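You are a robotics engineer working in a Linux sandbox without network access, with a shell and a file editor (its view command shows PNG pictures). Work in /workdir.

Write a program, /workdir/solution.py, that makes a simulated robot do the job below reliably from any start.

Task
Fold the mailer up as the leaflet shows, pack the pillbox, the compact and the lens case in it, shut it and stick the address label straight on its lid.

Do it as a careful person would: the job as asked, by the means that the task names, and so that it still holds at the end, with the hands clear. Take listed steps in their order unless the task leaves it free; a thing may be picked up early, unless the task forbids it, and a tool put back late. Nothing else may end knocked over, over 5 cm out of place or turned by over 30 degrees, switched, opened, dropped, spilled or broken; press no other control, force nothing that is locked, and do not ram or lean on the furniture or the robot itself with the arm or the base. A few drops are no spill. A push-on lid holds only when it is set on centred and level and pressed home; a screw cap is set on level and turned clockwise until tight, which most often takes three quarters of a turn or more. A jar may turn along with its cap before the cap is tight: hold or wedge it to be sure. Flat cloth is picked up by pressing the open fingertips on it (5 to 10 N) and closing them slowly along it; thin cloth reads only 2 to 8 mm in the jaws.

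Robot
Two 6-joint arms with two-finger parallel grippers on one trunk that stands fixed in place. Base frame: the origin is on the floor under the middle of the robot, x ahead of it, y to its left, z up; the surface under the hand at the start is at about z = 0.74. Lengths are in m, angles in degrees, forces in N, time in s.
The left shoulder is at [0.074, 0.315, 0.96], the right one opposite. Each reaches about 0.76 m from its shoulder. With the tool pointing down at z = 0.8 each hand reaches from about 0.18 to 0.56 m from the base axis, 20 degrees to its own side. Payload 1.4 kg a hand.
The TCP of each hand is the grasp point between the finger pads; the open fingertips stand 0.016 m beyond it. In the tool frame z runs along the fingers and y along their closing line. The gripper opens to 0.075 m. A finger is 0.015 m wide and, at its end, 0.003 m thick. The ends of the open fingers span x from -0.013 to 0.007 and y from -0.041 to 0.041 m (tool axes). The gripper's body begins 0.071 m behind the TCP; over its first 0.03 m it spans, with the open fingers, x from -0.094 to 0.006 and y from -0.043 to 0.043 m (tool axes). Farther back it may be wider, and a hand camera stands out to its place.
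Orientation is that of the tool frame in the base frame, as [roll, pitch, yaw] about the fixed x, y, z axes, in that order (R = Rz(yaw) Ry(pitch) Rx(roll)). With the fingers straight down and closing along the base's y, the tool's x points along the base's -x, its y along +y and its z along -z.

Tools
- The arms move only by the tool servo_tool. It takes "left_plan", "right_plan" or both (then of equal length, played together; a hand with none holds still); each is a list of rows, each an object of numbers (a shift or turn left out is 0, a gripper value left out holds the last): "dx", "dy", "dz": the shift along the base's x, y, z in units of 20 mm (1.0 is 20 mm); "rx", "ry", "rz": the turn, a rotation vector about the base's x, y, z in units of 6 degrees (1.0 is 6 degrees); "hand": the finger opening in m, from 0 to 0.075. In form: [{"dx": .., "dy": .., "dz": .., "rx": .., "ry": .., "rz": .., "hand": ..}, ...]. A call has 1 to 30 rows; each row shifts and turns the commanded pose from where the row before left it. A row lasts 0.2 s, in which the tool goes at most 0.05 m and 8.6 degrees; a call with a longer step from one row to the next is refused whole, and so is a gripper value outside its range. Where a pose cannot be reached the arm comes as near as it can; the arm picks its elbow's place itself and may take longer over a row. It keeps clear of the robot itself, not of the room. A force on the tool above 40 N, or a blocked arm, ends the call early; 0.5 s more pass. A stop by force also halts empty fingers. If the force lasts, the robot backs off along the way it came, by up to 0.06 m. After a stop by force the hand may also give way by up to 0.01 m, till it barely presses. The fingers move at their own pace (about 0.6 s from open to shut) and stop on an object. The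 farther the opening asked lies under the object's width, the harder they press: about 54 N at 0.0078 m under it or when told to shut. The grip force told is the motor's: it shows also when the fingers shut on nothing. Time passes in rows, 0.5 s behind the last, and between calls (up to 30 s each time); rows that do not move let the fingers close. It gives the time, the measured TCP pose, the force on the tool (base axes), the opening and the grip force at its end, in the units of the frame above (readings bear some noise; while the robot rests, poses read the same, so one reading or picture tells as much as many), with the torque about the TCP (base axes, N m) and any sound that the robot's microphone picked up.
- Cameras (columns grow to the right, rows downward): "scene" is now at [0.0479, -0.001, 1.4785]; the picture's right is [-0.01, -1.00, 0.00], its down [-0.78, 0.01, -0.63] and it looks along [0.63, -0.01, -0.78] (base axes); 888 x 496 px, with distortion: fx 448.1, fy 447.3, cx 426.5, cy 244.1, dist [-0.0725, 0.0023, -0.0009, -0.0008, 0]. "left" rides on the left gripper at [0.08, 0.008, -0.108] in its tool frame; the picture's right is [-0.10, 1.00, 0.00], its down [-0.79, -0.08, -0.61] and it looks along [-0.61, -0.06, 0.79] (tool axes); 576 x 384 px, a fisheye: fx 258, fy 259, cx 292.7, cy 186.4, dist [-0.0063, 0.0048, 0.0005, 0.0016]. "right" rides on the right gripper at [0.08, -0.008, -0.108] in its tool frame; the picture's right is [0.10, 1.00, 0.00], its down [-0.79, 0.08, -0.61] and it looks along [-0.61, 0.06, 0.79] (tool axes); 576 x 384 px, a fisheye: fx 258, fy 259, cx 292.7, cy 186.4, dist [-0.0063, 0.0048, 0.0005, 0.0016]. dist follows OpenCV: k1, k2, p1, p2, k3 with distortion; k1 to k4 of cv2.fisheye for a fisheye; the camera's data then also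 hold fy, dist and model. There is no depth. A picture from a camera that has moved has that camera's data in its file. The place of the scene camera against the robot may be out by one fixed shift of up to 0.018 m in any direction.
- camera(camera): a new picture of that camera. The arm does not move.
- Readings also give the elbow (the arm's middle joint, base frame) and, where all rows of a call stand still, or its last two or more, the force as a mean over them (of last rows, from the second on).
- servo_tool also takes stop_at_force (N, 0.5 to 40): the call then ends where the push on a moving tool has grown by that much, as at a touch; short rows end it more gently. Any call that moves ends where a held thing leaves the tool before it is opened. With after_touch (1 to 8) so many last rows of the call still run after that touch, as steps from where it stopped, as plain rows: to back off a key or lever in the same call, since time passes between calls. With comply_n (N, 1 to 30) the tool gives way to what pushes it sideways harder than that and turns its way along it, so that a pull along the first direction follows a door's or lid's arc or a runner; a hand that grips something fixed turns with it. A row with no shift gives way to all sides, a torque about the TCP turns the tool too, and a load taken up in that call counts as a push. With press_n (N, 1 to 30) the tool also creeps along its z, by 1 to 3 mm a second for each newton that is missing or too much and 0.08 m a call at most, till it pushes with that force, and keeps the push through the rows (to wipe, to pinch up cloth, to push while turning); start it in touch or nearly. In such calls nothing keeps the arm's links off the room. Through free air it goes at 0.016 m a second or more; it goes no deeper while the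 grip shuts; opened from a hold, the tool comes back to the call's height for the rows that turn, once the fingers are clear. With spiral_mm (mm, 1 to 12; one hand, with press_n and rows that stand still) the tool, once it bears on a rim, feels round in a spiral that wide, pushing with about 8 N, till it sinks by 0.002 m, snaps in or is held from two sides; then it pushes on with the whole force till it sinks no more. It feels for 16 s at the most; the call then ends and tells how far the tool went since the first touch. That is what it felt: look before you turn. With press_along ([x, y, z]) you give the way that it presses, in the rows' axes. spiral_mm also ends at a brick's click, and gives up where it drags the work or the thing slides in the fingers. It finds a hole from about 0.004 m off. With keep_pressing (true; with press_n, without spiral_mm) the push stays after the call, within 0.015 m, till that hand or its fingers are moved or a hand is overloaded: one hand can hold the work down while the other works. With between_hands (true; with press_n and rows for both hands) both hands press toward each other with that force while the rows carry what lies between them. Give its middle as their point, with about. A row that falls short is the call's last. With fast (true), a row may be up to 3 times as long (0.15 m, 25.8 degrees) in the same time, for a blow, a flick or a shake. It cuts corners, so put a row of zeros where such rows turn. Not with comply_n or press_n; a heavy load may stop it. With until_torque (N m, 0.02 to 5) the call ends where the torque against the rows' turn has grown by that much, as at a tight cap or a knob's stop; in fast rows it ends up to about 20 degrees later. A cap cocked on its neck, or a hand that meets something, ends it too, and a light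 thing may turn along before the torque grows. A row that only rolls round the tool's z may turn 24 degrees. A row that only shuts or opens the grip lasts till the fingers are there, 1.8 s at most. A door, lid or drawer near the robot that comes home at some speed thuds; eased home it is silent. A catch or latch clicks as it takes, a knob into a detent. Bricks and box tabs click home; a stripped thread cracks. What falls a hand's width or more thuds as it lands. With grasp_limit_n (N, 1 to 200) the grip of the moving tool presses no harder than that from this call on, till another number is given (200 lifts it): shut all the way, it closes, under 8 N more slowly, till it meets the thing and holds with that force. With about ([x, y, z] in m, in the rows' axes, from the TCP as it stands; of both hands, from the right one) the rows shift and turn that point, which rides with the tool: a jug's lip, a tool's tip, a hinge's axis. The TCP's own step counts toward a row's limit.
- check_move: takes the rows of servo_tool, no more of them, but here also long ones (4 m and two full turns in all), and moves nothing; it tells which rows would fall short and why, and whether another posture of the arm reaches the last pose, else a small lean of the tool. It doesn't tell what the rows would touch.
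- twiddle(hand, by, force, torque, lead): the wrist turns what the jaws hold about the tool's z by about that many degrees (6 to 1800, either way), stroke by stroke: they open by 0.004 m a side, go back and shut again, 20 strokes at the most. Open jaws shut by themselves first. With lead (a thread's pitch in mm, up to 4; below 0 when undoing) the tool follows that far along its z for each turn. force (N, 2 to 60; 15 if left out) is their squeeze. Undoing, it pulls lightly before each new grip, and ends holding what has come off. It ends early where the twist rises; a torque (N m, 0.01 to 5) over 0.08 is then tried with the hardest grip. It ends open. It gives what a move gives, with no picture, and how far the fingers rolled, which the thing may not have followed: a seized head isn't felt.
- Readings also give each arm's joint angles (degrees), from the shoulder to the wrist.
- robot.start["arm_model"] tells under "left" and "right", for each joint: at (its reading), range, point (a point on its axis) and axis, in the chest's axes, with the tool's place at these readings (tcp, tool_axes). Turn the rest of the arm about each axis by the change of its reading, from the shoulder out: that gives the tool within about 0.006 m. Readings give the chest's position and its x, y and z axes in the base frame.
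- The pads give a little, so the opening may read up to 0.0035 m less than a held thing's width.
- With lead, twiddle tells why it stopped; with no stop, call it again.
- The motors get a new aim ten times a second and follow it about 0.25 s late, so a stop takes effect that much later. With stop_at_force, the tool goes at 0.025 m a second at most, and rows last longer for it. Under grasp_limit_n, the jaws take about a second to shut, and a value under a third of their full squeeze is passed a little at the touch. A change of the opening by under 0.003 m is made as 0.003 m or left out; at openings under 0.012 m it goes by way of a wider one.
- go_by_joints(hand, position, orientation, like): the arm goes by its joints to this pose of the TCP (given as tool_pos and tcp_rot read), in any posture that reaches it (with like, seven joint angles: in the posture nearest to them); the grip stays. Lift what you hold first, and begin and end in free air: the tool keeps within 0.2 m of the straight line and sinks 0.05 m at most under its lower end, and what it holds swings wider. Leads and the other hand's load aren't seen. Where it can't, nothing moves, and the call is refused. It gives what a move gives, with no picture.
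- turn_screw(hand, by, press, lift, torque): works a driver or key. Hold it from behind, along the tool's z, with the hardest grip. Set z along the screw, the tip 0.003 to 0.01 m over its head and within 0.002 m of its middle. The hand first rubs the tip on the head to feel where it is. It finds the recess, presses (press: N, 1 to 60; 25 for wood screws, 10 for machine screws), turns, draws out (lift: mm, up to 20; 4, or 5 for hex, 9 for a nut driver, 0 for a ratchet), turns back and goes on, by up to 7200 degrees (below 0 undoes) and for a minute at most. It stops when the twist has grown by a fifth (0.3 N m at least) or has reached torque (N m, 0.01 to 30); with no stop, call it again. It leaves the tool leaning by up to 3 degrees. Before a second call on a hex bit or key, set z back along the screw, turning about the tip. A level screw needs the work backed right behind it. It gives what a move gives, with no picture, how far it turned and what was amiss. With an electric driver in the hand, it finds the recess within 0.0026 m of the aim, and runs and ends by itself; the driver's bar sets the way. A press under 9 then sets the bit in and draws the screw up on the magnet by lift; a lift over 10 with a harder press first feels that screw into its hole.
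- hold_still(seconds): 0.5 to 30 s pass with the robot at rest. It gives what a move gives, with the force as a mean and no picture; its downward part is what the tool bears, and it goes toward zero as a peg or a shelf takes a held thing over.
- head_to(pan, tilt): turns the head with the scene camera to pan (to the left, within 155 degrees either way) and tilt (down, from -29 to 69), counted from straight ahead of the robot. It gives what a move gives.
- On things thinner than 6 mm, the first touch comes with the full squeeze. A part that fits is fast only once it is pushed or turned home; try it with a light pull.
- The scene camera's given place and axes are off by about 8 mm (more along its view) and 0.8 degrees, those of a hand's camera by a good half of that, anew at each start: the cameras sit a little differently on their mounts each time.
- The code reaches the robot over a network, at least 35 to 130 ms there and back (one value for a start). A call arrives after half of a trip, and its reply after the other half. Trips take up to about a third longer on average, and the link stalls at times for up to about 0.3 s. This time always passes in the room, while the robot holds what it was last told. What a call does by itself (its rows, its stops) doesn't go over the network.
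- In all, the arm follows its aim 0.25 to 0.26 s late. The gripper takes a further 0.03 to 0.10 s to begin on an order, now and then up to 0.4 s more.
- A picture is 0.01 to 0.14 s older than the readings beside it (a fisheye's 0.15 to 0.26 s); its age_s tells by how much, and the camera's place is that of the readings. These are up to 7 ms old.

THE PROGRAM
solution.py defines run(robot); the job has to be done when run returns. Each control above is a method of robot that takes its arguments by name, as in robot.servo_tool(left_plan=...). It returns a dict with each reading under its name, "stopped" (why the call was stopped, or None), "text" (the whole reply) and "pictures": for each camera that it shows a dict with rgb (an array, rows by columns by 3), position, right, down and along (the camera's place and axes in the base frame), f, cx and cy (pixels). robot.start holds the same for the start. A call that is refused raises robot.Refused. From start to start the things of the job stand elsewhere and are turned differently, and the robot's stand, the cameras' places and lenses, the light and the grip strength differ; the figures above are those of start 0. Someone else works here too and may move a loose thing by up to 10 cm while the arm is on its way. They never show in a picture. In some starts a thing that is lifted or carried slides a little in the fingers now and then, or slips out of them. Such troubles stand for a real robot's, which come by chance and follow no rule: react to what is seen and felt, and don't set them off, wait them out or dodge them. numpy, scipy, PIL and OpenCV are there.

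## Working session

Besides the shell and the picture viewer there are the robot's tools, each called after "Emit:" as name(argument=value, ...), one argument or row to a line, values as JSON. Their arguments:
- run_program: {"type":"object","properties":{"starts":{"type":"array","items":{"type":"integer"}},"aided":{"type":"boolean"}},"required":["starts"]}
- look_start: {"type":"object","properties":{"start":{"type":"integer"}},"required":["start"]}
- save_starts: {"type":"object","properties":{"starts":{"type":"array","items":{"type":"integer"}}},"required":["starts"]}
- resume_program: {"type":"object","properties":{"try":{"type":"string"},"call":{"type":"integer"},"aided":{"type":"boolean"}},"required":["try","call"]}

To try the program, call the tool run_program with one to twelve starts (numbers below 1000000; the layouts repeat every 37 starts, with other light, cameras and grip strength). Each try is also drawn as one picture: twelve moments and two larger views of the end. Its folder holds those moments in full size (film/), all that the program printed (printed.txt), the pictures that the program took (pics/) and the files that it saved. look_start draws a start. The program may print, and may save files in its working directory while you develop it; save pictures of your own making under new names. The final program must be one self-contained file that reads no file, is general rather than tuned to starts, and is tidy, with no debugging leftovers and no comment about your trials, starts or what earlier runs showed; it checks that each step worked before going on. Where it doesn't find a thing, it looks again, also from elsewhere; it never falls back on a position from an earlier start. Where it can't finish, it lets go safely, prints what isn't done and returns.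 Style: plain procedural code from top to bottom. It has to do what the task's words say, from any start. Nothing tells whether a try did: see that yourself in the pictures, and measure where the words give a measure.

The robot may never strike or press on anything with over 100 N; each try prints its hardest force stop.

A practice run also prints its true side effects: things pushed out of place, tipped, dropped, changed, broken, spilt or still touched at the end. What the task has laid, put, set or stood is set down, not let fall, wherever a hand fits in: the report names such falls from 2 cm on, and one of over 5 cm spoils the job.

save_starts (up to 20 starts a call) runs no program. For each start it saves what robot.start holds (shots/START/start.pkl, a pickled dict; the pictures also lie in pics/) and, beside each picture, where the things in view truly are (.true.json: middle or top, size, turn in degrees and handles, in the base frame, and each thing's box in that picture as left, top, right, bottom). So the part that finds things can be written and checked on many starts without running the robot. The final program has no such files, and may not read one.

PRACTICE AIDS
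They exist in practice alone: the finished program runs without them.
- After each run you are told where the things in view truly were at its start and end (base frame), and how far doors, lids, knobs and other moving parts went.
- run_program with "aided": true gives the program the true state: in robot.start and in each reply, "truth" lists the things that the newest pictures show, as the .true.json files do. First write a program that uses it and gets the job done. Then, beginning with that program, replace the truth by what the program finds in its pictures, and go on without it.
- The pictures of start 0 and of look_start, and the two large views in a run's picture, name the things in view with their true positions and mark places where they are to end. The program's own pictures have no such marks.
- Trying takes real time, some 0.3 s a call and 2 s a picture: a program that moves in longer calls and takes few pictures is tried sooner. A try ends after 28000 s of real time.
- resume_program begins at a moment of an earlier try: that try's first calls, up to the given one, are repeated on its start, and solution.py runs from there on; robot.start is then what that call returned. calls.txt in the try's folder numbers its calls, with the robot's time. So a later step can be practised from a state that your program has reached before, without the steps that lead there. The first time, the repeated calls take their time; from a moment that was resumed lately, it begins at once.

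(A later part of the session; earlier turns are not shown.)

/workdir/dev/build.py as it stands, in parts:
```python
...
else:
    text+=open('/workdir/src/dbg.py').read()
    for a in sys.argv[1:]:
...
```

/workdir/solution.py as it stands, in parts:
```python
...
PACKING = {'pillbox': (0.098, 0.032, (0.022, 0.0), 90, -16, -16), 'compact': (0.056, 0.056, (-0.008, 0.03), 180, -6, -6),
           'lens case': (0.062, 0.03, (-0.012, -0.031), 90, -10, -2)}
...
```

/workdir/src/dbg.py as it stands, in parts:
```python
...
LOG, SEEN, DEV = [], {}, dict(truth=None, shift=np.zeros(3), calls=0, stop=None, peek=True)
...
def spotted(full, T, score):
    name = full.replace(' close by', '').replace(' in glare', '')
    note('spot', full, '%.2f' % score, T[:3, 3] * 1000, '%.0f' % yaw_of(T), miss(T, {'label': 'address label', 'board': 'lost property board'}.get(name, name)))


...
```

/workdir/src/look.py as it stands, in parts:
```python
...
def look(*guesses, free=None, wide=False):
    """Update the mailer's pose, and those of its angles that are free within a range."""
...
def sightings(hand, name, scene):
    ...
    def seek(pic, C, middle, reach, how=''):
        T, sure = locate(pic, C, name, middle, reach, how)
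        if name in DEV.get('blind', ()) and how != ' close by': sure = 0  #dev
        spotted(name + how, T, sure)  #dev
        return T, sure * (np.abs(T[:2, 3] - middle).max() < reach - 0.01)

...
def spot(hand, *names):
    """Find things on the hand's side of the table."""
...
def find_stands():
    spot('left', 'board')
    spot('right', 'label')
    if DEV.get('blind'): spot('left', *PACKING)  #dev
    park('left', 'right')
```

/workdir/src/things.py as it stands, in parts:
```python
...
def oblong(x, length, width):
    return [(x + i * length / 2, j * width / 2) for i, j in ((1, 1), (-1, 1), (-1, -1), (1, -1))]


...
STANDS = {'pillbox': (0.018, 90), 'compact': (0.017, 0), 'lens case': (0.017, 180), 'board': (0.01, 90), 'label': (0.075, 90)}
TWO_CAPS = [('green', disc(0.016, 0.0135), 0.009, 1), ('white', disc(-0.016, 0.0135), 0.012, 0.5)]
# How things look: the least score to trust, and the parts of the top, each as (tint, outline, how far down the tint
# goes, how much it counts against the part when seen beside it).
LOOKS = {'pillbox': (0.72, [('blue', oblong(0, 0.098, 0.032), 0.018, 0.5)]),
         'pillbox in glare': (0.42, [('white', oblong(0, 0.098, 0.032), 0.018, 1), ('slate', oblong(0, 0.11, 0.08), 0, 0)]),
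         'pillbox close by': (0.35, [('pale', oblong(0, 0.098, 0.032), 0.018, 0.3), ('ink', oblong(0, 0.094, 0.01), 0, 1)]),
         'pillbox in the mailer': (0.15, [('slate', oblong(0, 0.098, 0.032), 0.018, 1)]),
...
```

View /tmp/a.png

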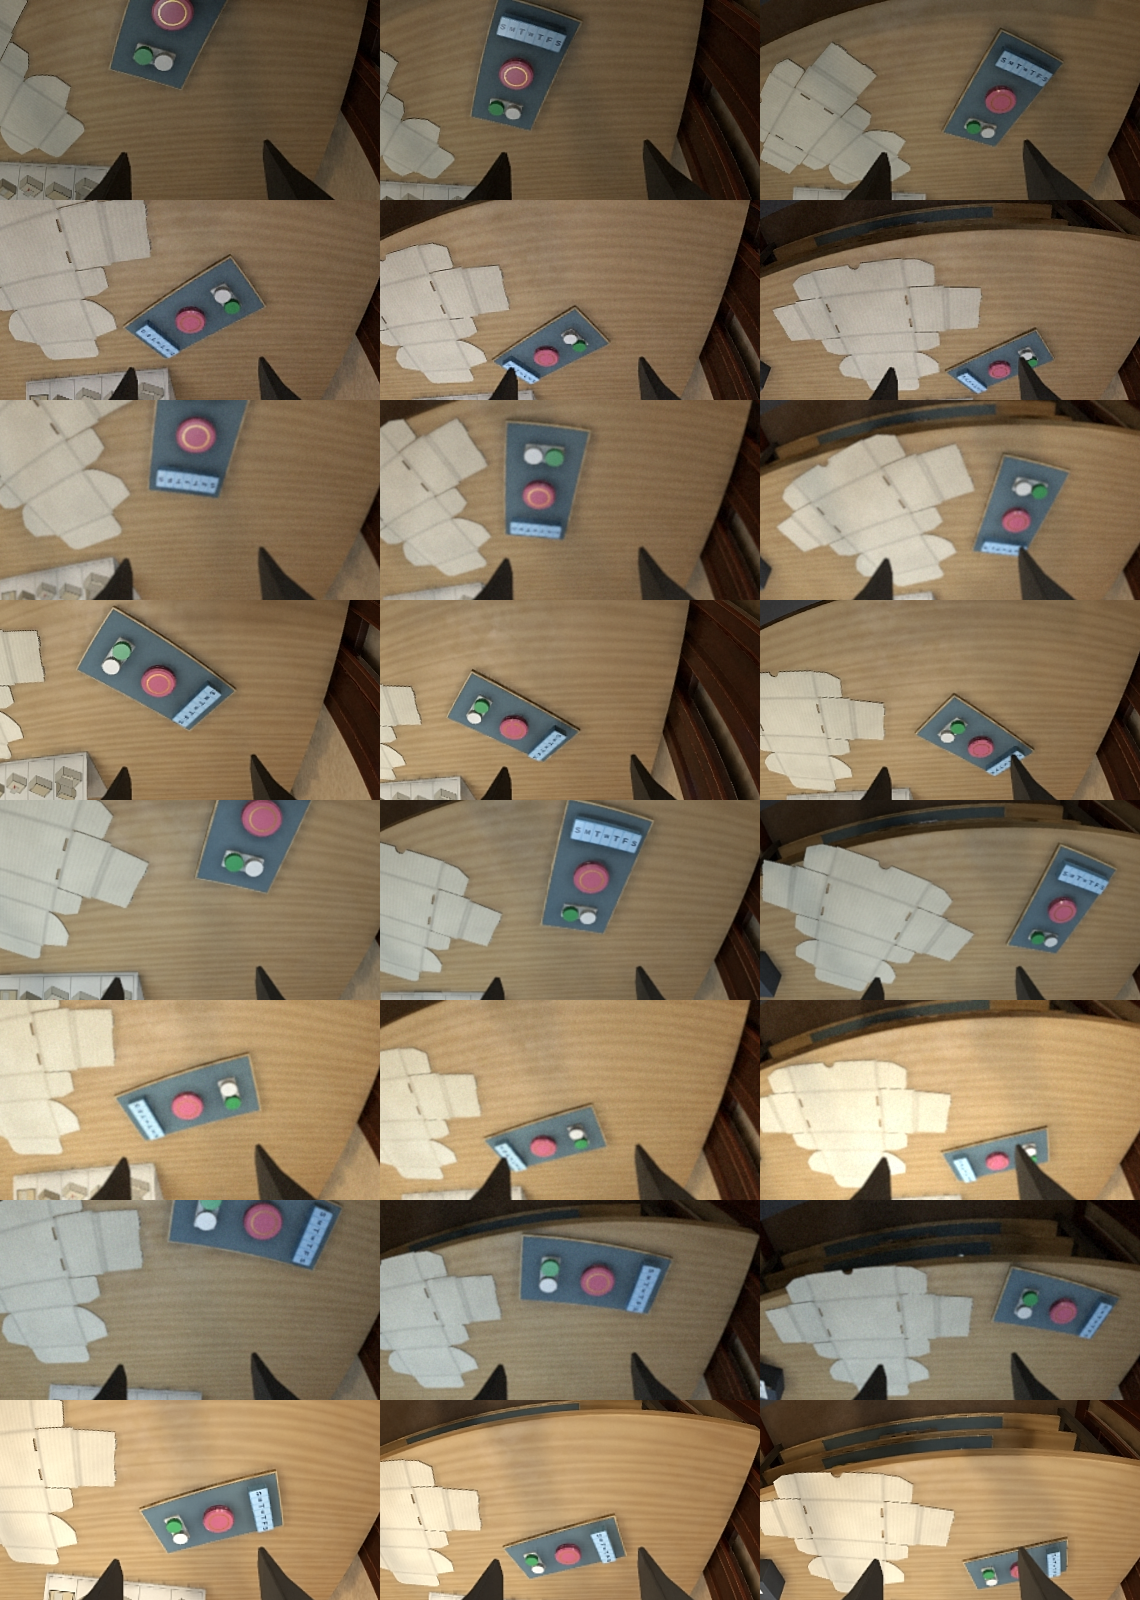

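```bash
cd /workdir && python3 - <<'E'
s=open('src/things.py').read()
s=s.replace("""TWO_CAPS = [""","""PILL_TOP = oblong(0, 0.098, 0.032)
LETTERS = ('ink', oblong(0, 0.094, 0.01), 0, 1)
TWO_CAPS = [""",1)
a=s.index('LOOKS = '); 
head,rest=s[:a],s[a:]
rest=rest.replace("oblong(0, 0.098, 0.032)","PILL_TOP").replace("('ink', oblong(0, 0.094, 0.01), 0, 1)","LETTERS")
rest=rest.replace("""         'pillbox close by':""","""         'pillbox from above': (0.35, [('pale', PILL_TOP, 0.018, 0.3), ('white', PILL_TOP, 0.018, 1), LETTERS]),
         'pillbox close by':""")
open('src/things.py','w').write(head+rest)
s=open('src/look.py').read()
s=s.replace("' close by'","' from above'").replace("    if DEV.get('blind'): spot('left', *PACKING)  #dev\n","")
open('src/look.py','w').write(s)
s=open('src/dbg.py').read()
s=s.replace("full.replace(' close by', '')","full.replace(' from above', '')")
open('src/dbg.py','w').write(s)
E
sed -n 26,48p src/things.py; python3 dev/build.py final && python3 dev/lint.py; grep -n "DEV\|note(\|peek(" solution.py; cp solution.py dev/final_134.py; rm -rf src_134; cp -r src src_134
```

```text
# For each thing: the height of its top, and how far either way it may be turned.
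STANDS = {'pillbox': (0.018, 90), 'compact': (0.017, 0), 'lens case': (0.017, 180), 'board': (0.01, 90), 'label': (0.075, 90)}
PILL_TOP = oblong(0, 0.098, 0.032)
LETTERS = ('ink', oblong(0, 0.094, 0.01), 0, 1)
TWO_CAPS = [('green', disc(0.016, 0.0135), 0.009, 1), ('white', disc(-0.016, 0.0135), 0.012, 0.5)]
# How things look: the least score to trust, and the parts of the top, each as (tint, outline, how far down the tint
# goes, how much it counts against the part when seen beside it).
LOOKS = {'pillbox': (0.72, [('blue', PILL_TOP, 0.018, 0.5)]),
         'pillbox in glare': (0.42, [('white', PILL_TOP, 0.018, 1), ('slate', oblong(0, 0.11, 0.08), 0, 0)]),
         'pillbox from above': (0.35, [('pale', PILL_TOP, 0.018, 0.3), ('white', PILL_TOP, 0.018, 1), LETTERS]),
         'pillbox close by': (0.35, [('pale', PILL_TOP, 0.018, 0.3), LETTERS]),
         'pillbox in the mailer': (0.15, [('slate', PILL_TOP, 0.018, 1)]),
         'compact': (0.22, [('pink', disc(0, 0.027), 0.015, 1)]),
         'compact in the mailer': (0.09, [('pink', disc(0, 0.027), 0.015, 1)]),
         'lens case': (0.45, TWO_CAPS),
         'lens case close by': (0.3, TWO_CAPS),
         'lens case in the mailer': (0.3, [('teal', *TWO_CAPS[0][1:]), TWO_CAPS[1]]),
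         'board': (0.35, [('slate', oblong(0, 0.126, 0.246), 0, 0.5)]),
         'label': (0.35, [('white', oblong(0, 0.09, 0.06), 0, 1), ('slate', oblong(0.072, 0.045, 0.11), 0, 0)]),
         'label on the lid': (0.06, [('cool', oblong(0, 0.09, 0.06), 0, 1), ('ink', oblong(0, 0.08, 0.05), 0, 1)])}


def plan_view(pic, C, x, y, z):
2133 lines
unused top ['run']
dups []
never passed make_rim step
never passed make_creases step
never passed drag force
never passed fold_front hand
never passed shut hand
never passed attempt tries
[(120, 27), (130, 2), (135, 0), (140, 0), (150, 0)]
```

Emit:
run_program(
  starts=[1220,1221,1222,1223,1224,1225,1226,1227,1228,1229,1230,1231],
)

```text
start 1220: the program ran to its end; ended at 1313 s after 716 calls; force stops 1, the hardest at 40 N; side effects: none; picture: runs/134_start1220/film.png
truly, at the start (base frame, m): mailer middle [0.459, 0.001, 0.741], turned -35.0 degrees; pillbox middle [0.491, 0.332, 0.759], turned 90.0 degrees; mailer inside top [0.461, 0.004, 0.743], turned -35.0 degrees; compact middle [0.571, 0.332, 0.758], turned 90.0 degrees; lens case middle [0.651, 0.332, 0.758], turned 90.0 degrees; address label middle [0.431, -0.405, 0.815], turned -112.0 degrees; label feeder middle [0.466, -0.42, 0.777], turned -112.0 degrees; mailer left lid wing middle [0.478, 0.201, 0.741], turned to 0.0 degrees (shut 90.0, open 0.0); mailer left back ear middle [0.419, 0.135, 0.741], turned to 0.0 degrees (shut 90.0, open 0.0); mailer left inner wall middle [0.305, 0.11, 0.741], turned to 0.0 degrees (shut 90.0, open 0.0); mailer left wall top middle [0.333, 0.09, 0.741], turned to 0.0 degrees (shut 90.0, open 0.0); mailer left outer wall middle [0.361, 0.07, 0.741], turned to -0.0 degrees (shut 90.0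, open 0.0); lost property board middle [0.576, 0.332, 0.745], turned 90.0 degrees; mailer lid middle [0.56, 0.143, 0.741], turned to -0.0 degrees (shut 90.0, open 0.0); mailer back wall middle [0.51, 0.073, 0.741], turned to -0.0 degrees (shut 90.0, open 0.0); mailer tuck flap middle [0.608, 0.211, 0.741], turned to -0.0 degrees (shut 90.0, open 0.0)
truly, at the end (base frame, m): lens case middle [0.42, -0.028, 0.751], turned -95.0 degrees; address label middle [0.433, -0.015, 0.804], turned -93.0 degrees; label feeder middle [0.466, -0.42, 0.777], turned -112.0 degrees; mailer right wall top middle [0.429, -0.081, 0.805], turned to 84.6 degrees (shut 90.0, open 0.0); mailer right outer wall middle [0.429, -0.084, 0.773], turned to 89.6 degrees (shut 90.0, open 0.0); mailer right inner wall middle [0.429, -0.077, 0.774], turned to 94.8 degrees (shut 90.0, open 0.0); mailer left wall top middle [0.435, 0.089, 0.805], turned to 86.9 degrees (shut 90.0, open 0.0); lost property board middle [0.576, 0.332, 0.745], turned 90.0 degrees; mailer left outer wall middle [0.435, 0.093, 0.773], turned to 89.6 degrees (shut 90.0, open 0.0)
truly, parts that move: mailer left lid wing turns from 90 (shut) to 0 (open) degrees: 0 at the start, -0.9 to 163.5 on the way, 92.1 at the end; mailer left back ear turns from 90 (shut) to 0 (open) degrees: 0 at the start, -0.1 to 152.6 on the way, 90 at the end; mailer left inner wall turns from 90 (shut) to 0 (open) degrees: 0 at the start, 0 to 132.5 on the way, 92.5 at the end; mailer left wall top turns from 90 (shut) to 0 (open) degrees: 0 at the start, -2.8 to 88 on the way, 86.9 at the end; mailer left outer wall turns from 90 (shut) to 0 (open) degrees: -0 at the start, -1.6 to 90.5 on the way, 89.6 at the end; mailer lid turns from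 90 (shut) to 0 (open) degrees: -0 at the start, -2.8 to 91.5 on the way, 91.5 at the end; mailer back wall turns from 90 (shut) to 0 (open) degrees: -0 at the start, -0.3 to 108.7 on the way, 90.9 at the end; mailer tuck flap turns from 90 (shut) to 0 (open) degrees: -0 at the start, -0.4 to 130.5 on the way, 88.2 at the end
The mailer is packed, shut and labelled.

start 1221: the program ran to its end; ended at 1222 s after 663 calls; force stops 1, the hardest at 40 N; side effects: none; picture: runs/134_start1221/film.png
truly, at the start (base frame, m): mailer middle [0.463, 0.016, 0.741], turned -89.0 degrees; pillbox middle [0.403, 0.433, 0.759], turned 62.0 degrees; mailer inside top [0.467, 0.016, 0.743], turned -89.0 degrees; compact middle [0.474, 0.395, 0.758], turned 62.0 degrees; lens case middle [0.544, 0.357, 0.758], turned 62.0 degrees; address label middle [0.436, -0.342, 0.815], turned -82.0 degrees; mailer left inner wall middle [0.461, 0.205, 0.741], turned to 0.0 degrees (shut 90.0, open 0.0); mailer left wall top middle [0.461, 0.171, 0.741], turned to 0.0 degrees (shut 90.0, open 0.0); mailer left front ear middle [0.375, 0.124, 0.741], turned to -0.0 degrees (shut 90.0, open 0.0); lost property board middle [0.478, 0.392, 0.745], turned 62.0 degrees; mailer right front ear middle [0.378, -0.095, 0.741], turned to -0.0 degrees (shut 90.0, open 0.0); mailer front wall middle [0.376, 0.015, 0.741], turned to 0.0 degrees (shut 90.0, open 0.0); mailer left outer wall middle [0.462, 0.136, 0.741], turned to -0.0 degrees (shut 90.0, open 0.0); mailer right outer wall middle [0.465, -0.104, 0.741], turned to -0.0 degrees (shut 90.0, open 0.0); mailer right wall top middle [0.465, -0.139, 0.741], turned to 0.0 degrees (shut 90.0, open 0.0); mailer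 left back ear middle [0.548, 0.127, 0.741], turned to 0.0 degrees (shut 90.0, open 0.0)
truly, at the end (base frame, m): lens case middle [0.425, -0.017, 0.751], turned -92.0 degrees; address label middle [0.437, 0.005, 0.805], turned -92.0 degrees; label feeder middle [0.474, -0.336, 0.777], turned -82.0 degrees; lost property board middle [0.478, 0.392, 0.745], turned 62.0 degrees; mailer left wall top middle [0.435, 0.105, 0.805], turned to 87.3 degrees (shut 90.0, open 0.0); mailer left outer wall middle [0.435, 0.108, 0.773], turned to 89.6 degrees (shut 90.0, open 0.0); mailer left inner wall middle [0.435, 0.101, 0.774], turned to 92.1 degrees (shut 90.0, open 0.0); mailer right wall top middle [0.431, -0.066, 0.805], turned to 86.4 degrees (shut 90.0, open 0.0)
truly, parts that move: mailer left inner wall turns from 90 (shut) to 0 (open) degrees: 0 at the start, -0.1 to 138.3 on the way, 92.1 at the end; mailer left wall top turns from 90 (shut) to 0 (open) degrees: 0 at the start, -2.9 to 88.4 on the way, 87.3 at the end; mailer left front ear turns from 90 (shut) to 0 (open) degrees: -0 at the start, -74.7 to 163.5 on the way, 89.5 at the end; mailer right front ear turns from 90 (shut) to 0 (open) degrees: -0 at the start, -74.7 to 168.2 on the way, 89.5 at the end; mailer front wall turns from 90 (shut) to 0 (open) degrees: 0 at the start, -40.4 to 160 on the way, 89.4 at the end; mailer left outer wall turns from 90 (shut) to 0 (open) degrees: -0 at the start, -2.7 to 90.5 on the way, 89.6 at the end; mailer right outer wall turns from 90 (shut) to 0 (open) degrees: -0 at the start, -2.6 to 90.4 on the way, 89.6 at the end; mailer right wall top turns from 90 (shut) to 0 (open) degrees: 0 at the start, -2.9 to 88.9 on the way, 86.4 at the end
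The mailer is packed, shut and labelled.

start 1222: the program ran to its end; ended at 1352 s after 739 calls; force stops 0; side effects: none; picture: runs/134_start1222/film.png
truly, at the start (base frame, m): mailer middle [0.467, -0.1, 0.741], turned -35.0 degrees; pillbox middle [0.566, 0.264, 0.759], turned -82.0 degrees; mailer inside top [0.47, -0.097, 0.743], turned -35.0 degrees; compact middle [0.486, 0.253, 0.758], turned -82.0 degrees; lens case middle [0.407, 0.241, 0.758], turned -82.0 degrees; address label middle [0.466, -0.494, 0.815], turned -92.0 degrees; mailer front wall middle [0.418, -0.172, 0.741], turned to 0.0 degrees (shut 90.0, open 0.0); mailer left front ear middle [0.328, -0.109, 0.741], turned to -0.0 degrees (shut 90.0, open 0.0); lost property board middle [0.481, 0.252, 0.745], turned -82.0 degrees; mailer left lid wing middle [0.484, 0.101, 0.741], turned to 0.0 degrees (shut 90.0, open 0.0); mailer left outer wall middle [0.369, -0.032, 0.741], turned to -0.0 degrees (shut 90.0, open 0.0); mailer left back ear middle [0.426, 0.033, 0.741], turned to 0.0 degrees (shut 90.0, open 0.0); mailer right front ear middle [0.509, -0.234, 0.741], turned to -0.0 degrees (shut 90.0, open 0.0); mailer left wall top middle [0.34, -0.012, 0.741], turned to 0.0 degrees (shut 90.0, open 0.0); mailer left inner wall middle [0.312, 0.007, 0.741], turned to 0.0 degrees (shut 90.0, open 0.0); mailer right outer wall middle [0.566, -0.168, 0.741], turned to -0.0 degrees (shut 90.0, open 0.0)
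truly, at the end (base frame, m): mailer middle [0.421, -0.064, 0.741], turned -88.0 degrees; lens case middle [0.409, -0.101, 0.751], turned -84.0 degrees; address label middle [0.418, -0.087, 0.805], turned -90.0 degrees; label feeder middle [0.504, -0.495, 0.777], turned -92.0 degrees; mailer right wall top middle [0.424, -0.149, 0.805], turned to 85.4 degrees (shut 90.0, open 0.0); mailer right outer wall middle [0.424, -0.152, 0.773], turned to 89.6 degrees (shut 90.0, open 0.0); mailer right lid wing middle [0.424, -0.139, 0.78], turned to 94.1 degrees (shut 90.0, open 0.0); mailer right inner wall middle [0.424, -0.145, 0.774], turned to 94.0 degrees (shut 90.0, open 0.0); lost property board middle [0.481, 0.252, 0.745], turned -82.0 degrees; mailer lid middle [0.422, -0.064, 0.804], turned to 90.0 degrees (shut 90.0, open 0.0); mailer tuck flap middle [0.367, -0.066, 0.775], turned to 89.7 degrees (shut 90.0, open 0.0); mailer front wall middle [0.364, -0.066, 0.773], turned to 89.4 degrees (shut 90.0, open 0.0)
truly, parts that move: mailer front wall turns from 90 (shut) to 0 (open) degrees: 0 at the start, -51.7 to 160.4 on the way, 89.4 at the end; mailer left front ear turns from 90 (shut) to 0 (open) degrees: -0 at the start, -76.1 to 166.5 on the way, 89.5 at the end; mailer left lid wing turns from 90 (shut) to 0 (open) degrees: 0 at the start, -1.5 to 162.9 on the way, 91.4 at the end; mailer left outer wall turns from 90 (shut) to 0 (open) degrees: -0 at the start, -2.5 to 90.5 on the way, 89.6 at the end; mailer left back ear turns from 90 (shut) to 0 (open) degrees: 0 at the start, -1.4 to 159.7 on the way, 90.1 at the end; mailer right front ear turns from 90 (shut) to 0 (open) degrees: -0 at the start, -76.1 to 168.8 on the way, 89.5 at the end;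 mailer left wall top turns from 90 (shut) to 0 (open) degrees: 0 at the start, -3.1 to 87.7 on the way, 86.6 at the end; mailer left inner wall turns from 90 (shut) to 0 (open) degrees: 0 at the start, -0.1 to 138 on the way, 92.8 at the end
The mailer is packed, shut and labelled.

start 1223: the program ran to its end; ended at 1280 s after 704 calls; force stops 0; side effects: none; picture: runs/134_start1223/film.png
truly, at the start (base frame, m): mailer middle [0.443, 0.011, 0.741], turned -142.0 degrees; pillbox middle [0.622, 0.494, 0.759], turned 12.0 degrees; mailer inside top [0.445, 0.008, 0.743], turned -142.0 degrees; compact middle [0.638, 0.416, 0.758], turned 12.0 degrees; lens case middle [0.654, 0.338, 0.758], turned 12.0 degrees; address label middle [0.476, -0.362, 0.815], turned -75.0 degrees; label feeder middle [0.513, -0.351, 0.777], turned -75.0 degrees; mailer right lid wing middle [0.472, -0.188, 0.741], turned to 0.0 degrees (shut 90.0, open 0.0); mailer right inner wall middle [0.294, -0.105, 0.741], turned to 0.0 degrees (shut 90.0, open 0.0); mailer right back ear middle [0.41, -0.125, 0.741], turned to 0.0 degrees (shut 90.0, open 0.0); mailer right wall top middle [0.321, -0.084, 0.741], turned to 0.0 degrees (shut 90.0, open 0.0); mailer right outer wall middle [0.349, -0.063, 0.741], turned to -0.0 degrees (shut 90.0, open 0.0); mailer tuck flap middle [0.602, -0.191, 0.741], turned to -0.0 degrees (shut 90.0, open 0.0); mailer lid middle [0.551, -0.126, 0.741], turned to -0.0 degrees (shut 90.0, open 0.0)
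truly, at the end (base frame, m): lens case middle [0.406, -0.025, 0.751], turned -87.0 degrees; address label middle [0.428, -0.012, 0.805], turned -88.0 degrees; label feeder middle [0.513, -0.352, 0.777], turned -74.0 degrees; mailer left wall top middle [0.416, 0.09, 0.805], turned to 87.0 degrees (shut 90.0, open 0.0); mailer right wall top middle [0.424, -0.08, 0.805], turned to 85.4 degrees (shut 90.0, open 0.0); mailer left outer wall middle [0.416, 0.093, 0.773], turned to 89.6 degrees (shut 90.0, open 0.0); mailer left inner wall middle [0.416, 0.086, 0.774], turned to 92.4 degrees (shut 90.0, open 0.0); mailer right outer wall middle [0.424, -0.084, 0.773], turned to 89.6 degrees (shut 90.0, open 0.0); mailer right inner wall middle [0.424, -0.076, 0.774], turned to 93.9 degrees (shut 90.0, open 0.0)
truly, parts that move: mailer right lid wing turns from 90 (shut) to 0 (open) degrees: 0 at the start, 0 to 166.5 on the way, 92.8 at the end; mailer right inner wall turns from 90 (shut) to 0 (open) degrees: 0 at the start, -0.2 to 130 on the way, 93.9 at the end; mailer right back ear turns from 90 (shut) to 0 (open) degrees: 0 at the start, -0.1 to 162.6 on the way, 89.5 at the end; mailer right wall top turns from 90 (shut) to 0 (open) degrees: 0 at the start, -2.9 to 88.4 on the way, 85.4 at the end; mailer right outer wall turns from 90 (shut) to 0 (open) degrees: -0 at the start, -1.5 to 90.4 on the way, 89.6 at the end; mailer tuck flap turns from 90 (shut) to 0 (open) degrees: -0 at the start, -0 to 133.9 on the way, 89.3 at the end; mailer lid turns from 90 (shut) to 0 (open) degrees: -0 at the start, -1.4 to 91.5 on the way, 90.3 at the end; mailer left front ear turns from 90 (shut) to 0 (open) degrees: -0 at the start, -72.3 to 165.5 on the way, 89.5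 at the end
The mailer is packed, shut and labelled.

start 1224: the program ran to its end; ended at 1329 s after 703 calls; force stops 1, the hardest at 40 N; side effects: none; picture: runs/134_start1224/film.png
truly, at the start (base frame, m): mailer middle [0.438, 0.052, 0.741], turned -97.0 degrees; pillbox middle [0.44, 0.349, 0.759], turned 78.0 degrees; mailer inside top [0.442, 0.051, 0.743], turned -97.0 degrees; compact middle [0.518, 0.333, 0.758], turned 78.0 degrees; lens case middle [0.596, 0.316, 0.758], turned 78.0 degrees; address label middle [0.429, -0.335, 0.815], turned -115.0 degrees; label feeder middle [0.464, -0.35, 0.777], turned -115.0 degrees; mailer right inner wall middle [0.416, -0.136, 0.741], turned to 0.0 degrees (shut 90.0, open 0.0); mailer right wall top middle [0.42, -0.102, 0.741], turned to 0.0 degrees (shut 90.0, open 0.0); mailer right front ear middle [0.339, -0.047, 0.741], turned to -0.0 degrees (shut 90.0, open 0.0); mailer right outer wall middle [0.424, -0.068, 0.741], turned to -0.0 degrees (shut 90.0, open 0.0); lost property board middle [0.523, 0.332, 0.745], turned 78.0 degrees; mailer left inner wall middle [0.46, 0.239, 0.741], turned to 0.0 degrees (shut 90.0, open 0.0)
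truly, at the end (base frame, m): lens case middle [0.419, -0.026, 0.751], turned -86.0 degrees; address label middle [0.437, -0.012, 0.804], turned -86.0 degrees; label feeder middle [0.464, -0.35, 0.777], turned -115.0 degrees; lost property board middle [0.523, 0.332, 0.745], turned 78.0 degrees; mailer right wall top middle [0.441, -0.079, 0.805], turned to 84.0 degrees (shut 90.0, open 0.0); mailer left wall top middle [0.429, 0.091, 0.805], turned to 86.8 degrees (shut 90.0, open 0.0); mailer right outer wall middle [0.441, -0.082, 0.773], turned to 89.6 degrees (shut 90.0, open 0.0); mailer left outer wall middle [0.429, 0.095, 0.773], turned to 89.6 degrees (shut 90.0, open 0.0); mailer right inner wall middle [0.441, -0.075, 0.774], turned to 95.3 degrees (shut 90.0, open 0.0); mailer left inner wall middle [0.429, 0.088, 0.774], turned to 92.5 degrees (shut 90.0, open 0.0)
truly, parts that move: mailer right inner wall turns from 90 (shut) to 0 (open) degrees: 0 at the start, 0 to 134.5 on the way, 95.3 at the end; mailer right wall top turns from 90 (shut) to 0 (open) degrees: 0 at the start, -2.6 to 86.8 on the way, 84 at the end; mailer right front ear turns from 90 (shut) to 0 (open) degrees: -0 at the start, -76.9 to 168 on the way, 89.5 at the end; mailer right outer wall turns from 90 (shut) to 0 (open) degrees: -0 at the start, -1.3 to 90.4 on the way, 89.6 at the end; mailer left inner wall turns from 90 (shut) to 0 (open) degrees: 0 at the start, 0 to 132 on the way, 92.5 at the end; mailer left front ear turns from 90 (shut) to 0 (open) degrees: -0 at the start, -76.9 to 166.1 on the way, 89.5 at the end; mailer left wall top turns from 90 (shut) to 0 (open) degrees: 0 at the start, -3 to 87.9 on the way, 86.8 at the end; mailer left outer wall turns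 from 90 (shut) to 0 (open) degrees: -0 at the start, -1.5 to 90.5 on the way, 89.6 at the end
The mailer is packed, shut and labelled.

start 1225: the program ran to its end; ended at 1296 s after 719 calls; force stops 0; side effects: none; picture: runs/134_start1225/film.png
truly, at the start (base frame, m): mailer middle [0.459, -0.221, 0.741], turned -63.0 degrees; pillbox middle [0.509, 0.158, 0.759], turned 139.0 degrees; mailer inside top [0.463, -0.219, 0.743], turned -63.0 degrees; compact middle [0.561, 0.219, 0.758], turned 139.0 degrees; lens case middle [0.614, 0.279, 0.758], turned 139.0 degrees; address label middle [0.47, -0.498, 0.815], turned -108.0 degrees; mailer left front ear middle [0.332, -0.163, 0.741], turned to -0.0 degrees (shut 90.0, open 0.0); mailer left outer wall middle [0.404, -0.114, 0.741], turned to -0.0 degrees (shut 90.0, open 0.0); mailer left wall top middle [0.388, -0.083, 0.741], turned to 0.0 degrees (shut 90.0, open 0.0); mailer left inner wall middle [0.372, -0.053, 0.741], turned to 0.0 degrees (shut 90.0, open 0.0); mailer front wall middle [0.382, -0.261, 0.741], turned to 0.0 degrees (shut 90.0, open 0.0); mailer left back ear middle [0.485, -0.083, 0.741], turned to 0.0 degrees (shut 90.0, open 0.0); mailer back wall middle [0.538, -0.18, 0.741], turned to -0.0 degrees (shut 90.0, open 0.0); mailer right front ear middle [0.433, -0.358, 0.741], turned to -0.0 degrees (shut 90.0, open 0.0); mailer right outer wall middle [0.515, -0.327, 0.741], turned to -0.0 degrees (shut 90.0, open 0.0); mailer left lid wing middle [0.568, -0.051, 0.741], turned to 0.0 degrees (shut 90.0, open 0.0)
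truly, at the end (base frame, m): mailer middle [0.461, -0.051, 0.741], turned -80.0 degrees; pillbox middle [0.501, -0.056, 0.752], turned 99.0 degrees; mailer inside top [0.465, -0.05, 0.743], turned -80.0 degrees; compact middle [0.45, -0.024, 0.751], turned 157.0 degrees; lens case middle [0.451, -0.09, 0.751], turned 102.0 degrees; address label middle [0.47, -0.498, 0.815], turned -108.0 degrees; label feeder middle [0.506, -0.51, 0.777], turned -108.0 degrees; mailer tuck flap middle [0.407, -0.061, 0.885], turned to -12.2 degrees (shut 90.0, open 0.0); mailer right lid wing middle [0.471, -0.126, 0.816], turned to 94.6 degrees (shut 90.0, open 0.0); mailer right wall top middle [0.476, -0.135, 0.805], turned to 86.6 degrees (shut 90.0, open 0.0); mailer right front ear middle [0.445, -0.14, 0.771], turned to 89.5 degrees (shut 90.0, open 0.0); mailer right outer wall middle [0.476, -0.138, 0.773], turned to 89.6 degrees (shut 90.0, open 0.0); mailer right inner wall middle [0.475, -0.131, 0.774], turned to 92.8 degrees (shut 90.0, open 0.0); mailer lid middle [0.472, -0.049, 0.835], turned to 56.3 degrees (shut 90.0, open 0.0); mailer front wall middle [0.406, -0.061, 0.773], turned to 90.7 degrees (shut 90.0, open 0.0)
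truly, parts that move: mailer left front ear turns from 90 (shut) to 0 (open) degrees: -0 at the start, -73.1 to 166.7 on the way, 89.5 at the end; mailer left outer wall turns from 90 (shut) to 0 (open) degrees: -0 at the start, -1.5 to 90.5 on the way, 89.6 at the end; mailer left wall top turns from 90 (shut) to 0 (open) degrees: 0 at the start, -3.1 to 88.5 on the way, 87.4 at the end; mailer left inner wall turns from 90 (shut) to 0 (open) degrees: 0 at the start, -0.1 to 134 on the way, 92 at the end; mailer front wall turns from 90 (shut) to 0 (open) degrees: 0 at the start, -38.5 to 159.6 on the way, 90.7 at the end; mailer left back ear turns from 90 (shut) to 0 (open) degrees: 0 at the start, 0 to 158.2 on the way, 90.7 at the end; mailer back wall turns from 90 (shut) to 0 (open) degrees: -0 at the start, -0 to 117 on the way, 88.4 at the end; mailer right front ear turns from 90 (shut) to 0 (open) degrees: -0 at the start, -73.1 to 172 on the way, 89.5 at the end
Stopped at shutting the lid: a place is out of the left hand's reach.
Not done: shutting the lid, sticking the label on.

start 1226: the program ran to its end; ended at 1271 s after 714 calls; force stops 0; side effects: none; picture: runs/134_start1226/film.png
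truly, at the start (base frame, m): mailer middle [0.413, -0.009, 0.741], turned -66.0 degrees; pillbox middle [0.539, 0.242, 0.759], turned -146.0 degrees; mailer inside top [0.417, -0.008, 0.743], turned -66.0 degrees; compact middle [0.494, 0.308, 0.758], turned -146.0 degrees; lens case middle [0.45, 0.375, 0.758], turned -146.0 degrees; address label middle [0.376, -0.458, 0.815], turned -82.0 degrees; mailer front wall middle [0.333, -0.044, 0.741], turned to 0.0 degrees (shut 90.0, open 0.0); mailer right front ear middle [0.378, -0.145, 0.741], turned to -0.0 degrees (shut 90.0, open 0.0); mailer right outer wall middle [0.461, -0.119, 0.741], turned to -0.0 degrees (shut 90.0, open 0.0); mailer left front ear middle [0.29, 0.057, 0.741], turned to -0.0 degrees (shut 90.0, open 0.0); mailer right wall top middle [0.475, -0.151, 0.741], turned to 0.0 degrees (shut 90.0, open 0.0); mailer left outer wall middle [0.365, 0.101, 0.741], turned to -0.0 degrees (shut 90.0, open 0.0); mailer right inner wall middle [0.489, -0.183, 0.741], turned to 0.0 degrees (shut 90.0, open 0.0); mailer back wall middle [0.494, 0.026, 0.741], turned to -0.0 degrees (shut 90.0, open 0.0); mailer right back ear middle [0.537, -0.075, 0.741], turned to 0.0 degrees (shut 90.0, open 0.0); mailer left wall top middle [0.351, 0.133, 0.741], turned to 0.0 degrees (shut 90.0, open 0.0)
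truly, at the end (base frame, m): mailer middle [0.429, -0.081, 0.741], turned -88.0 degrees; lens case middle [0.414, -0.105, 0.751], turned 92.0 degrees; address label middle [0.428, -0.1, 0.805], turned -87.0 degrees; label feeder middle [0.414, -0.452, 0.777], turned -82.0 degrees; mailer right wall top middle [0.431, -0.167, 0.805], turned to 85.9 degrees (shut 90.0, open 0.0); mailer right outer wall middle [0.431, -0.17, 0.773], turned to 89.6 degrees (shut 90.0, open 0.0); mailer right lid wing middle [0.431, -0.157, 0.78], turned to 92.6 degrees (shut 90.0, open 0.0); mailer right inner wall middle [0.431, -0.163, 0.774], turned to 93.5 degrees (shut 90.0, open 0.0); lost property board middle [0.492, 0.313, 0.745], turned -146.0 degrees; mailer lid middle [0.429, -0.081, 0.803], turned to 90.4 degrees (shut 90.0, open 0.0); mailer tuck flap middle [0.375, -0.083, 0.774], turned to 89.2 degrees (shut 90.0, open 0.0); mailer front wall middle [0.372, -0.083, 0.773], turned to 89.4 degrees (shut 90.0, open 0.0)
truly, parts that move: mailer front wall turns from 90 (shut) to 0 (open) degrees: 0 at the start, -41.1 to 160.4 on the way, 89.4 at the end; mailer right front ear turns from 90 (shut) to 0 (open) degrees: -0 at the start, -75.8 to 170 on the way, 89.5 at the end; mailer right outer wall turns from 90 (shut) to 0 (open) degrees: -0 at the start, -2.2 to 90.4 on the way, 89.6 at the end; mailer left front ear turns from 90 (shut) to 0 (open) degrees: -0 at the start, -75.8 to 167.9 on the way, 89.5 at the end; mailer right wall top turns from 90 (shut) to 0 (open) degrees: 0 at the start, -2.9 to 88.2 on the way, 85.9 at the end; mailer left outer wall turns from 90 (shut) to 0 (open) degrees: -0 at the start, -2.1 to 90.5 on the way, 89.6 at the end; mailer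 right inner wall turns from 90 (shut) to 0 (open) degrees: 0 at the start, -0.1 to 130.2 on the way, 93.5 at the end; mailer back wall turns from 90 (shut) to 0 (open) degrees: -0 at the start, -0.1 to 137.9 on the way, 90.9 at the end
The mailer is packed, shut and labelled.

start 1227: the program ran to its end; ended at 1223 s after 688 calls; force stops 0; side effects: none; picture: runs/134_start1227/film.png
truly, at the start (base frame, m): mailer middle [0.439, 0.063, 0.741], turned -96.0 degrees; pillbox middle [0.456, 0.541, 0.759], turned -14.0 degrees; mailer inside top [0.443, 0.063, 0.743], turned -96.0 degrees; compact middle [0.438, 0.464, 0.758], turned -14.0 degrees; lens case middle [0.419, 0.386, 0.758], turned -14.0 degrees; address label middle [0.539, -0.284, 0.815], turned -123.0 degrees; mailer right front ear middle [0.341, -0.037, 0.741], turned to -0.0 degrees (shut 90.0, open 0.0); mailer front wall middle [0.352, 0.072, 0.741], turned to -0.0 degrees (shut 90.0, open 0.0); mailer right outer wall middle [0.426, -0.056, 0.741], turned to -0.0 degrees (shut 90.0, open 0.0); mailer left front ear middle [0.365, 0.182, 0.741], turned to -0.0 degrees (shut 90.0, open 0.0); mailer right wall top middle [0.423, -0.091, 0.741], turned to 0.0 degrees (shut 90.0, open 0.0); mailer right inner wall middle [0.419, -0.125, 0.741], turned to 0.0 degrees (shut 90.0, open 0.0); mailer left outer wall middle [0.452, 0.182, 0.741], turned to -0.0 degrees (shut 90.0, open 0.0); mailer right back ear middle [0.514, -0.056, 0.741], turned to 0.0 degrees (shut 90.0, open 0.0); mailer back wall middle [0.527, 0.054, 0.741], turned to -0.0 degrees (shut 90.0, open 0.0); mailer left wall top middle [0.456, 0.217, 0.741], turned to 0.0 degrees (shut 90.0, open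 0.0)
truly, at the end (base frame, m): lens case middle [0.403, 0.045, 0.76], turned -84.0 degrees; address label middle [0.419, 0.056, 0.807], turned -88.0 degrees; lost property board middle [0.436, 0.459, 0.745], turned -14.0 degrees; mailer left wall top middle [0.413, 0.155, 0.805], turned to 86.7 degrees (shut 90.0, open 0.0); mailer left outer wall middle [0.413, 0.158, 0.773], turned to 89.6 degrees (shut 90.0, open 0.0); mailer left lid wing middle [0.413, 0.146, 0.783], turned to 92.6 degrees (shut 90.0, open 0.0); mailer left inner wall middle [0.413, 0.151, 0.774], turned to 92.6 degrees (shut 90.0, open 0.0); label feeder middle [0.571, -0.305, 0.777], turned -123.0 degrees; mailer lid middle [0.417, 0.07, 0.806], turned to 87.8 degrees (shut 90.0, open 0.0); mailer tuck flap middle [0.363, 0.067, 0.779], turned to 91.8 degrees (shut 90.0, open 0.0); mailer front wall middle [0.36, 0.067, 0.773], turned to 89.4 degrees (shut 90.0, open 0.0)
truly, parts that move: mailer right front ear turns from 90 (shut) to 0 (open) degrees: -0 at the start, -76.6 to 170.2 on the way, 89.5 at the end; mailer front wall turns from 90 (shut) to 0 (open) degrees: -0 at the start, -40.7 to 160.6 on the way, 89.4 at the end; mailer right outer wall turns from 90 (shut) to 0 (open) degrees: -0 at the start, -2.4 to 90.4 on the way, 89.6 at the end; mailer left front ear turns from 90 (shut) to 0 (open) degrees: -0 at the start, -76.6 to 162.1 on the way, 89.5 at the end; mailer right wall top turns from 90 (shut) to 0 (open) degrees: 0 at the start, -2.9 to 87.7 on the way, 84.8 at the end; mailer right inner wall turns from 90 (shut) to 0 (open) degrees: 0 at the start, 0 to 130.5 on the way, 94.6 at the end; mailer left outer wall turns from 90 (shut) to 0 (open) degrees: -0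 at the start, -2.4 to 90.5 on the way, 89.6 at the end; mailer right back ear turns from 90 (shut) to 0 (open) degrees: 0 at the start, 0 to 160.8 on the way, 89.5 at the end
The mailer is packed, shut and labelled.

start 1228: the program ran to its end; ended at 1294 s after 694 calls; force stops 0; side effects: none; picture: runs/134_start1228/film.png
truly, at the start (base frame, m): mailer middle [0.45, -0.112, 0.741], turned -117.0 degrees; pillbox middle [0.629, 0.223, 0.759], turned -167.0 degrees; mailer inside top [0.454, -0.114, 0.743], turned -117.0 degrees; compact middle [0.611, 0.301, 0.758], turned -167.0 degrees; lens case middle [0.593, 0.379, 0.758], turned -167.0 degrees; address label middle [0.465, -0.418, 0.815], turned -115.0 degrees; label feeder middle [0.499, -0.434, 0.777], turned -115.0 degrees; mailer right inner wall middle [0.363, -0.28, 0.741], turned to 0.0 degrees (shut 90.0, open 0.0); mailer right wall top middle [0.379, -0.249, 0.741], turned to 0.0 degrees (shut 90.0, open 0.0); mailer right outer wall middle [0.395, -0.219, 0.741], turned to -0.0 degrees (shut 90.0, open 0.0); mailer right front ear middle [0.323, -0.17, 0.741], turned to -0.0 degrees (shut 90.0, open 0.0); mailer right back ear middle [0.477, -0.249, 0.741], turned to 0.0 degrees (shut 90.0, open 0.0); mailer right lid wing middle [0.559, -0.281, 0.741], turned to 0.0 degrees (shut 90.0, open 0.0)
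truly, at the end (base frame, m): lens case middle [0.415, -0.049, 0.751], turned 88.0 degrees; address label middle [0.433, -0.035, 0.806], turned -93.0 degrees; label feeder middle [0.499, -0.434, 0.777], turned -115.0 degrees; mailer right wall top middle [0.429, -0.105, 0.805], turned to 86.1 degrees (shut 90.0, open 0.0); mailer left wall top middle [0.436, 0.066, 0.805], turned to 86.4 degrees (shut 90.0, open 0.0); mailer right outer wall middle [0.429, -0.108, 0.773], turned to 89.6 degrees (shut 90.0, open 0.0); mailer right lid wing middle [0.429, -0.096, 0.781], turned to 91.7 degrees (shut 90.0, open 0.0); mailer right inner wall middle [0.429, -0.101, 0.774], turned to 93.2 degrees (shut 90.0, open 0.0); lost property board middle [0.61, 0.306, 0.745], turned -167.0 degrees; mailer left outer wall middle [0.436, 0.069, 0.773], turned to 89.6 degrees (shut 90.0, open 0.0); mailer left inner wall middle [0.436, 0.062, 0.774], turned to 92.9 degrees (shut 90.0, open 0.0)
truly, parts that move: mailer right inner wall turns from 90 (shut) to 0 (open) degrees: 0 at the start, 0 to 128.3 on the way, 93.2 at the end; mailer right wall top turns from 90 (shut) to 0 (open) degrees: 0 at the start, -2.9 to 88.6 on the way, 86.1 at the end; mailer right outer wall turns from 90 (shut) to 0 (open) degrees: -0 at the start, -2 to 90.4 on the way, 89.6 at the end; mailer right front ear turns from 90 (shut) to 0 (open) degrees: -0 at the start, -74.6 to 168.8 on the way, 89.5 at the end; mailer right back ear turns from 90 (shut) to 0 (open) degrees: 0 at the start, -0.1 to 162.2 on the way, 89.5 at the end; mailer right lid wing turns from 90 (shut) to 0 (open) degrees: 0 at the start, -0.2 to 164.1 on the way, 91.7 at the end; mailer left front ear turns from 90 (shut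) to 0 (open) degrees: -0 at the start, -74.6 to 164.4 on the way, 89.5 at the end; mailer front wall turns from 90 (shut) to 0 (open) degrees: 0 at the start, -40 to 160 on the way, 89.4 at the end
The mailer is packed, shut and labelled.

start 1229: the program ran to its end; ended at 1263 s after 671 calls; force stops 0; side effects: none; picture: runs/134_start1229/film.png
truly, at the start (base frame, m): mailer middle [0.451, 0.025, 0.741], turned -104.0 degrees; pillbox middle [0.613, 0.478, 0.759], turned 16.0 degrees; mailer inside top [0.455, 0.024, 0.743], turned -104.0 degrees; compact middle [0.635, 0.401, 0.758], turned 16.0 degrees; lens case middle [0.657, 0.324, 0.758], turned 16.0 degrees; address label middle [0.535, -0.304, 0.815], turned -102.0 degrees; mailer right inner wall middle [0.404, -0.159, 0.741], turned to 0.0 degrees (shut 90.0, open 0.0); label feeder middle [0.572, -0.312, 0.777], turned -102.0 degrees; mailer right wall top middle [0.413, -0.125, 0.741], turned to 0.0 degrees (shut 90.0, open 0.0); mailer right outer wall middle [0.421, -0.092, 0.741], turned to -0.0 degrees (shut 90.0, open 0.0); mailer right front ear middle [0.34, -0.061, 0.741], turned to -0.0 degrees (shut 90.0, open 0.0); mailer right back ear middle [0.508, -0.103, 0.741], turned to 0.0 degrees (shut 90.0, open 0.0)
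truly, at the end (base frame, m): lens case middle [0.413, 0.025, 0.751], turned -93.0 degrees; address label middle [0.437, 0.034, 0.806], turned -92.0 degrees; mailer left wall top middle [0.435, 0.138, 0.805], turned to 87.0 degrees (shut 90.0, open 0.0); label feeder middle [0.572, -0.312, 0.777], turned -102.0 degrees; mailer left outer wall middle [0.436, 0.142, 0.773], turned to 89.6 degrees (shut 90.0, open 0.0); mailer left inner wall middle [0.435, 0.135, 0.774], turned to 92.3 degrees (shut 90.0, open 0.0); mailer tuck flap middle [0.378, 0.056, 0.775], turned to 89.9 degrees (shut 90.0, open 0.0); mailer lid middle [0.432, 0.053, 0.804], turned to 89.7 degrees (shut 90.0, open 0.0); mailer front wall middle [0.375, 0.056, 0.773], turned to 89.4 degrees (shut 90.0, open 0.0)
truly, parts that move: mailer right inner wall turns from 90 (shut) to 0 (open) degrees: 0 at the start, 0 to 129.5 on the way, 92.5 at the end; mailer right wall top turns from 90 (shut) to 0 (open) degrees: 0 at the start, -3 to 89 on the way, 86.8 at the end; mailer right outer wall turns from 90 (shut) to 0 (open) degrees: -0 at the start, -2 to 90.4 on the way, 89.6 at the end; mailer right front ear turns from 90 (shut) to 0 (open) degrees: -0 at the start, -72.8 to 166.4 on the way, 89.5 at the end; mailer right back ear turns from 90 (shut) to 0 (open) degrees: 0 at the start, 0 to 163 on the way, 89.5 at the end; mailer left front ear turns from 90 (shut) to 0 (open) degrees: -0 at the start, -72.8 to 164.1 on the way, 89.5 at the end; mailer left inner wall turns from 90 (shut) to 0 (open) degrees: 0 at the start, 0 to 136.2 on the way, 92.3 at the end; mailer left wall top turns from 90 (shut) to 0 (open) degrees: 0 at the start, -2.9 to 88.2 on the way, 87 at the end
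The mailer is packed, shut and labelled.

start 1230: the program ran to its end; ended at 1253 s after 692 calls; force stops 0; side effects: none; picture: runs/134_start1230/film.png
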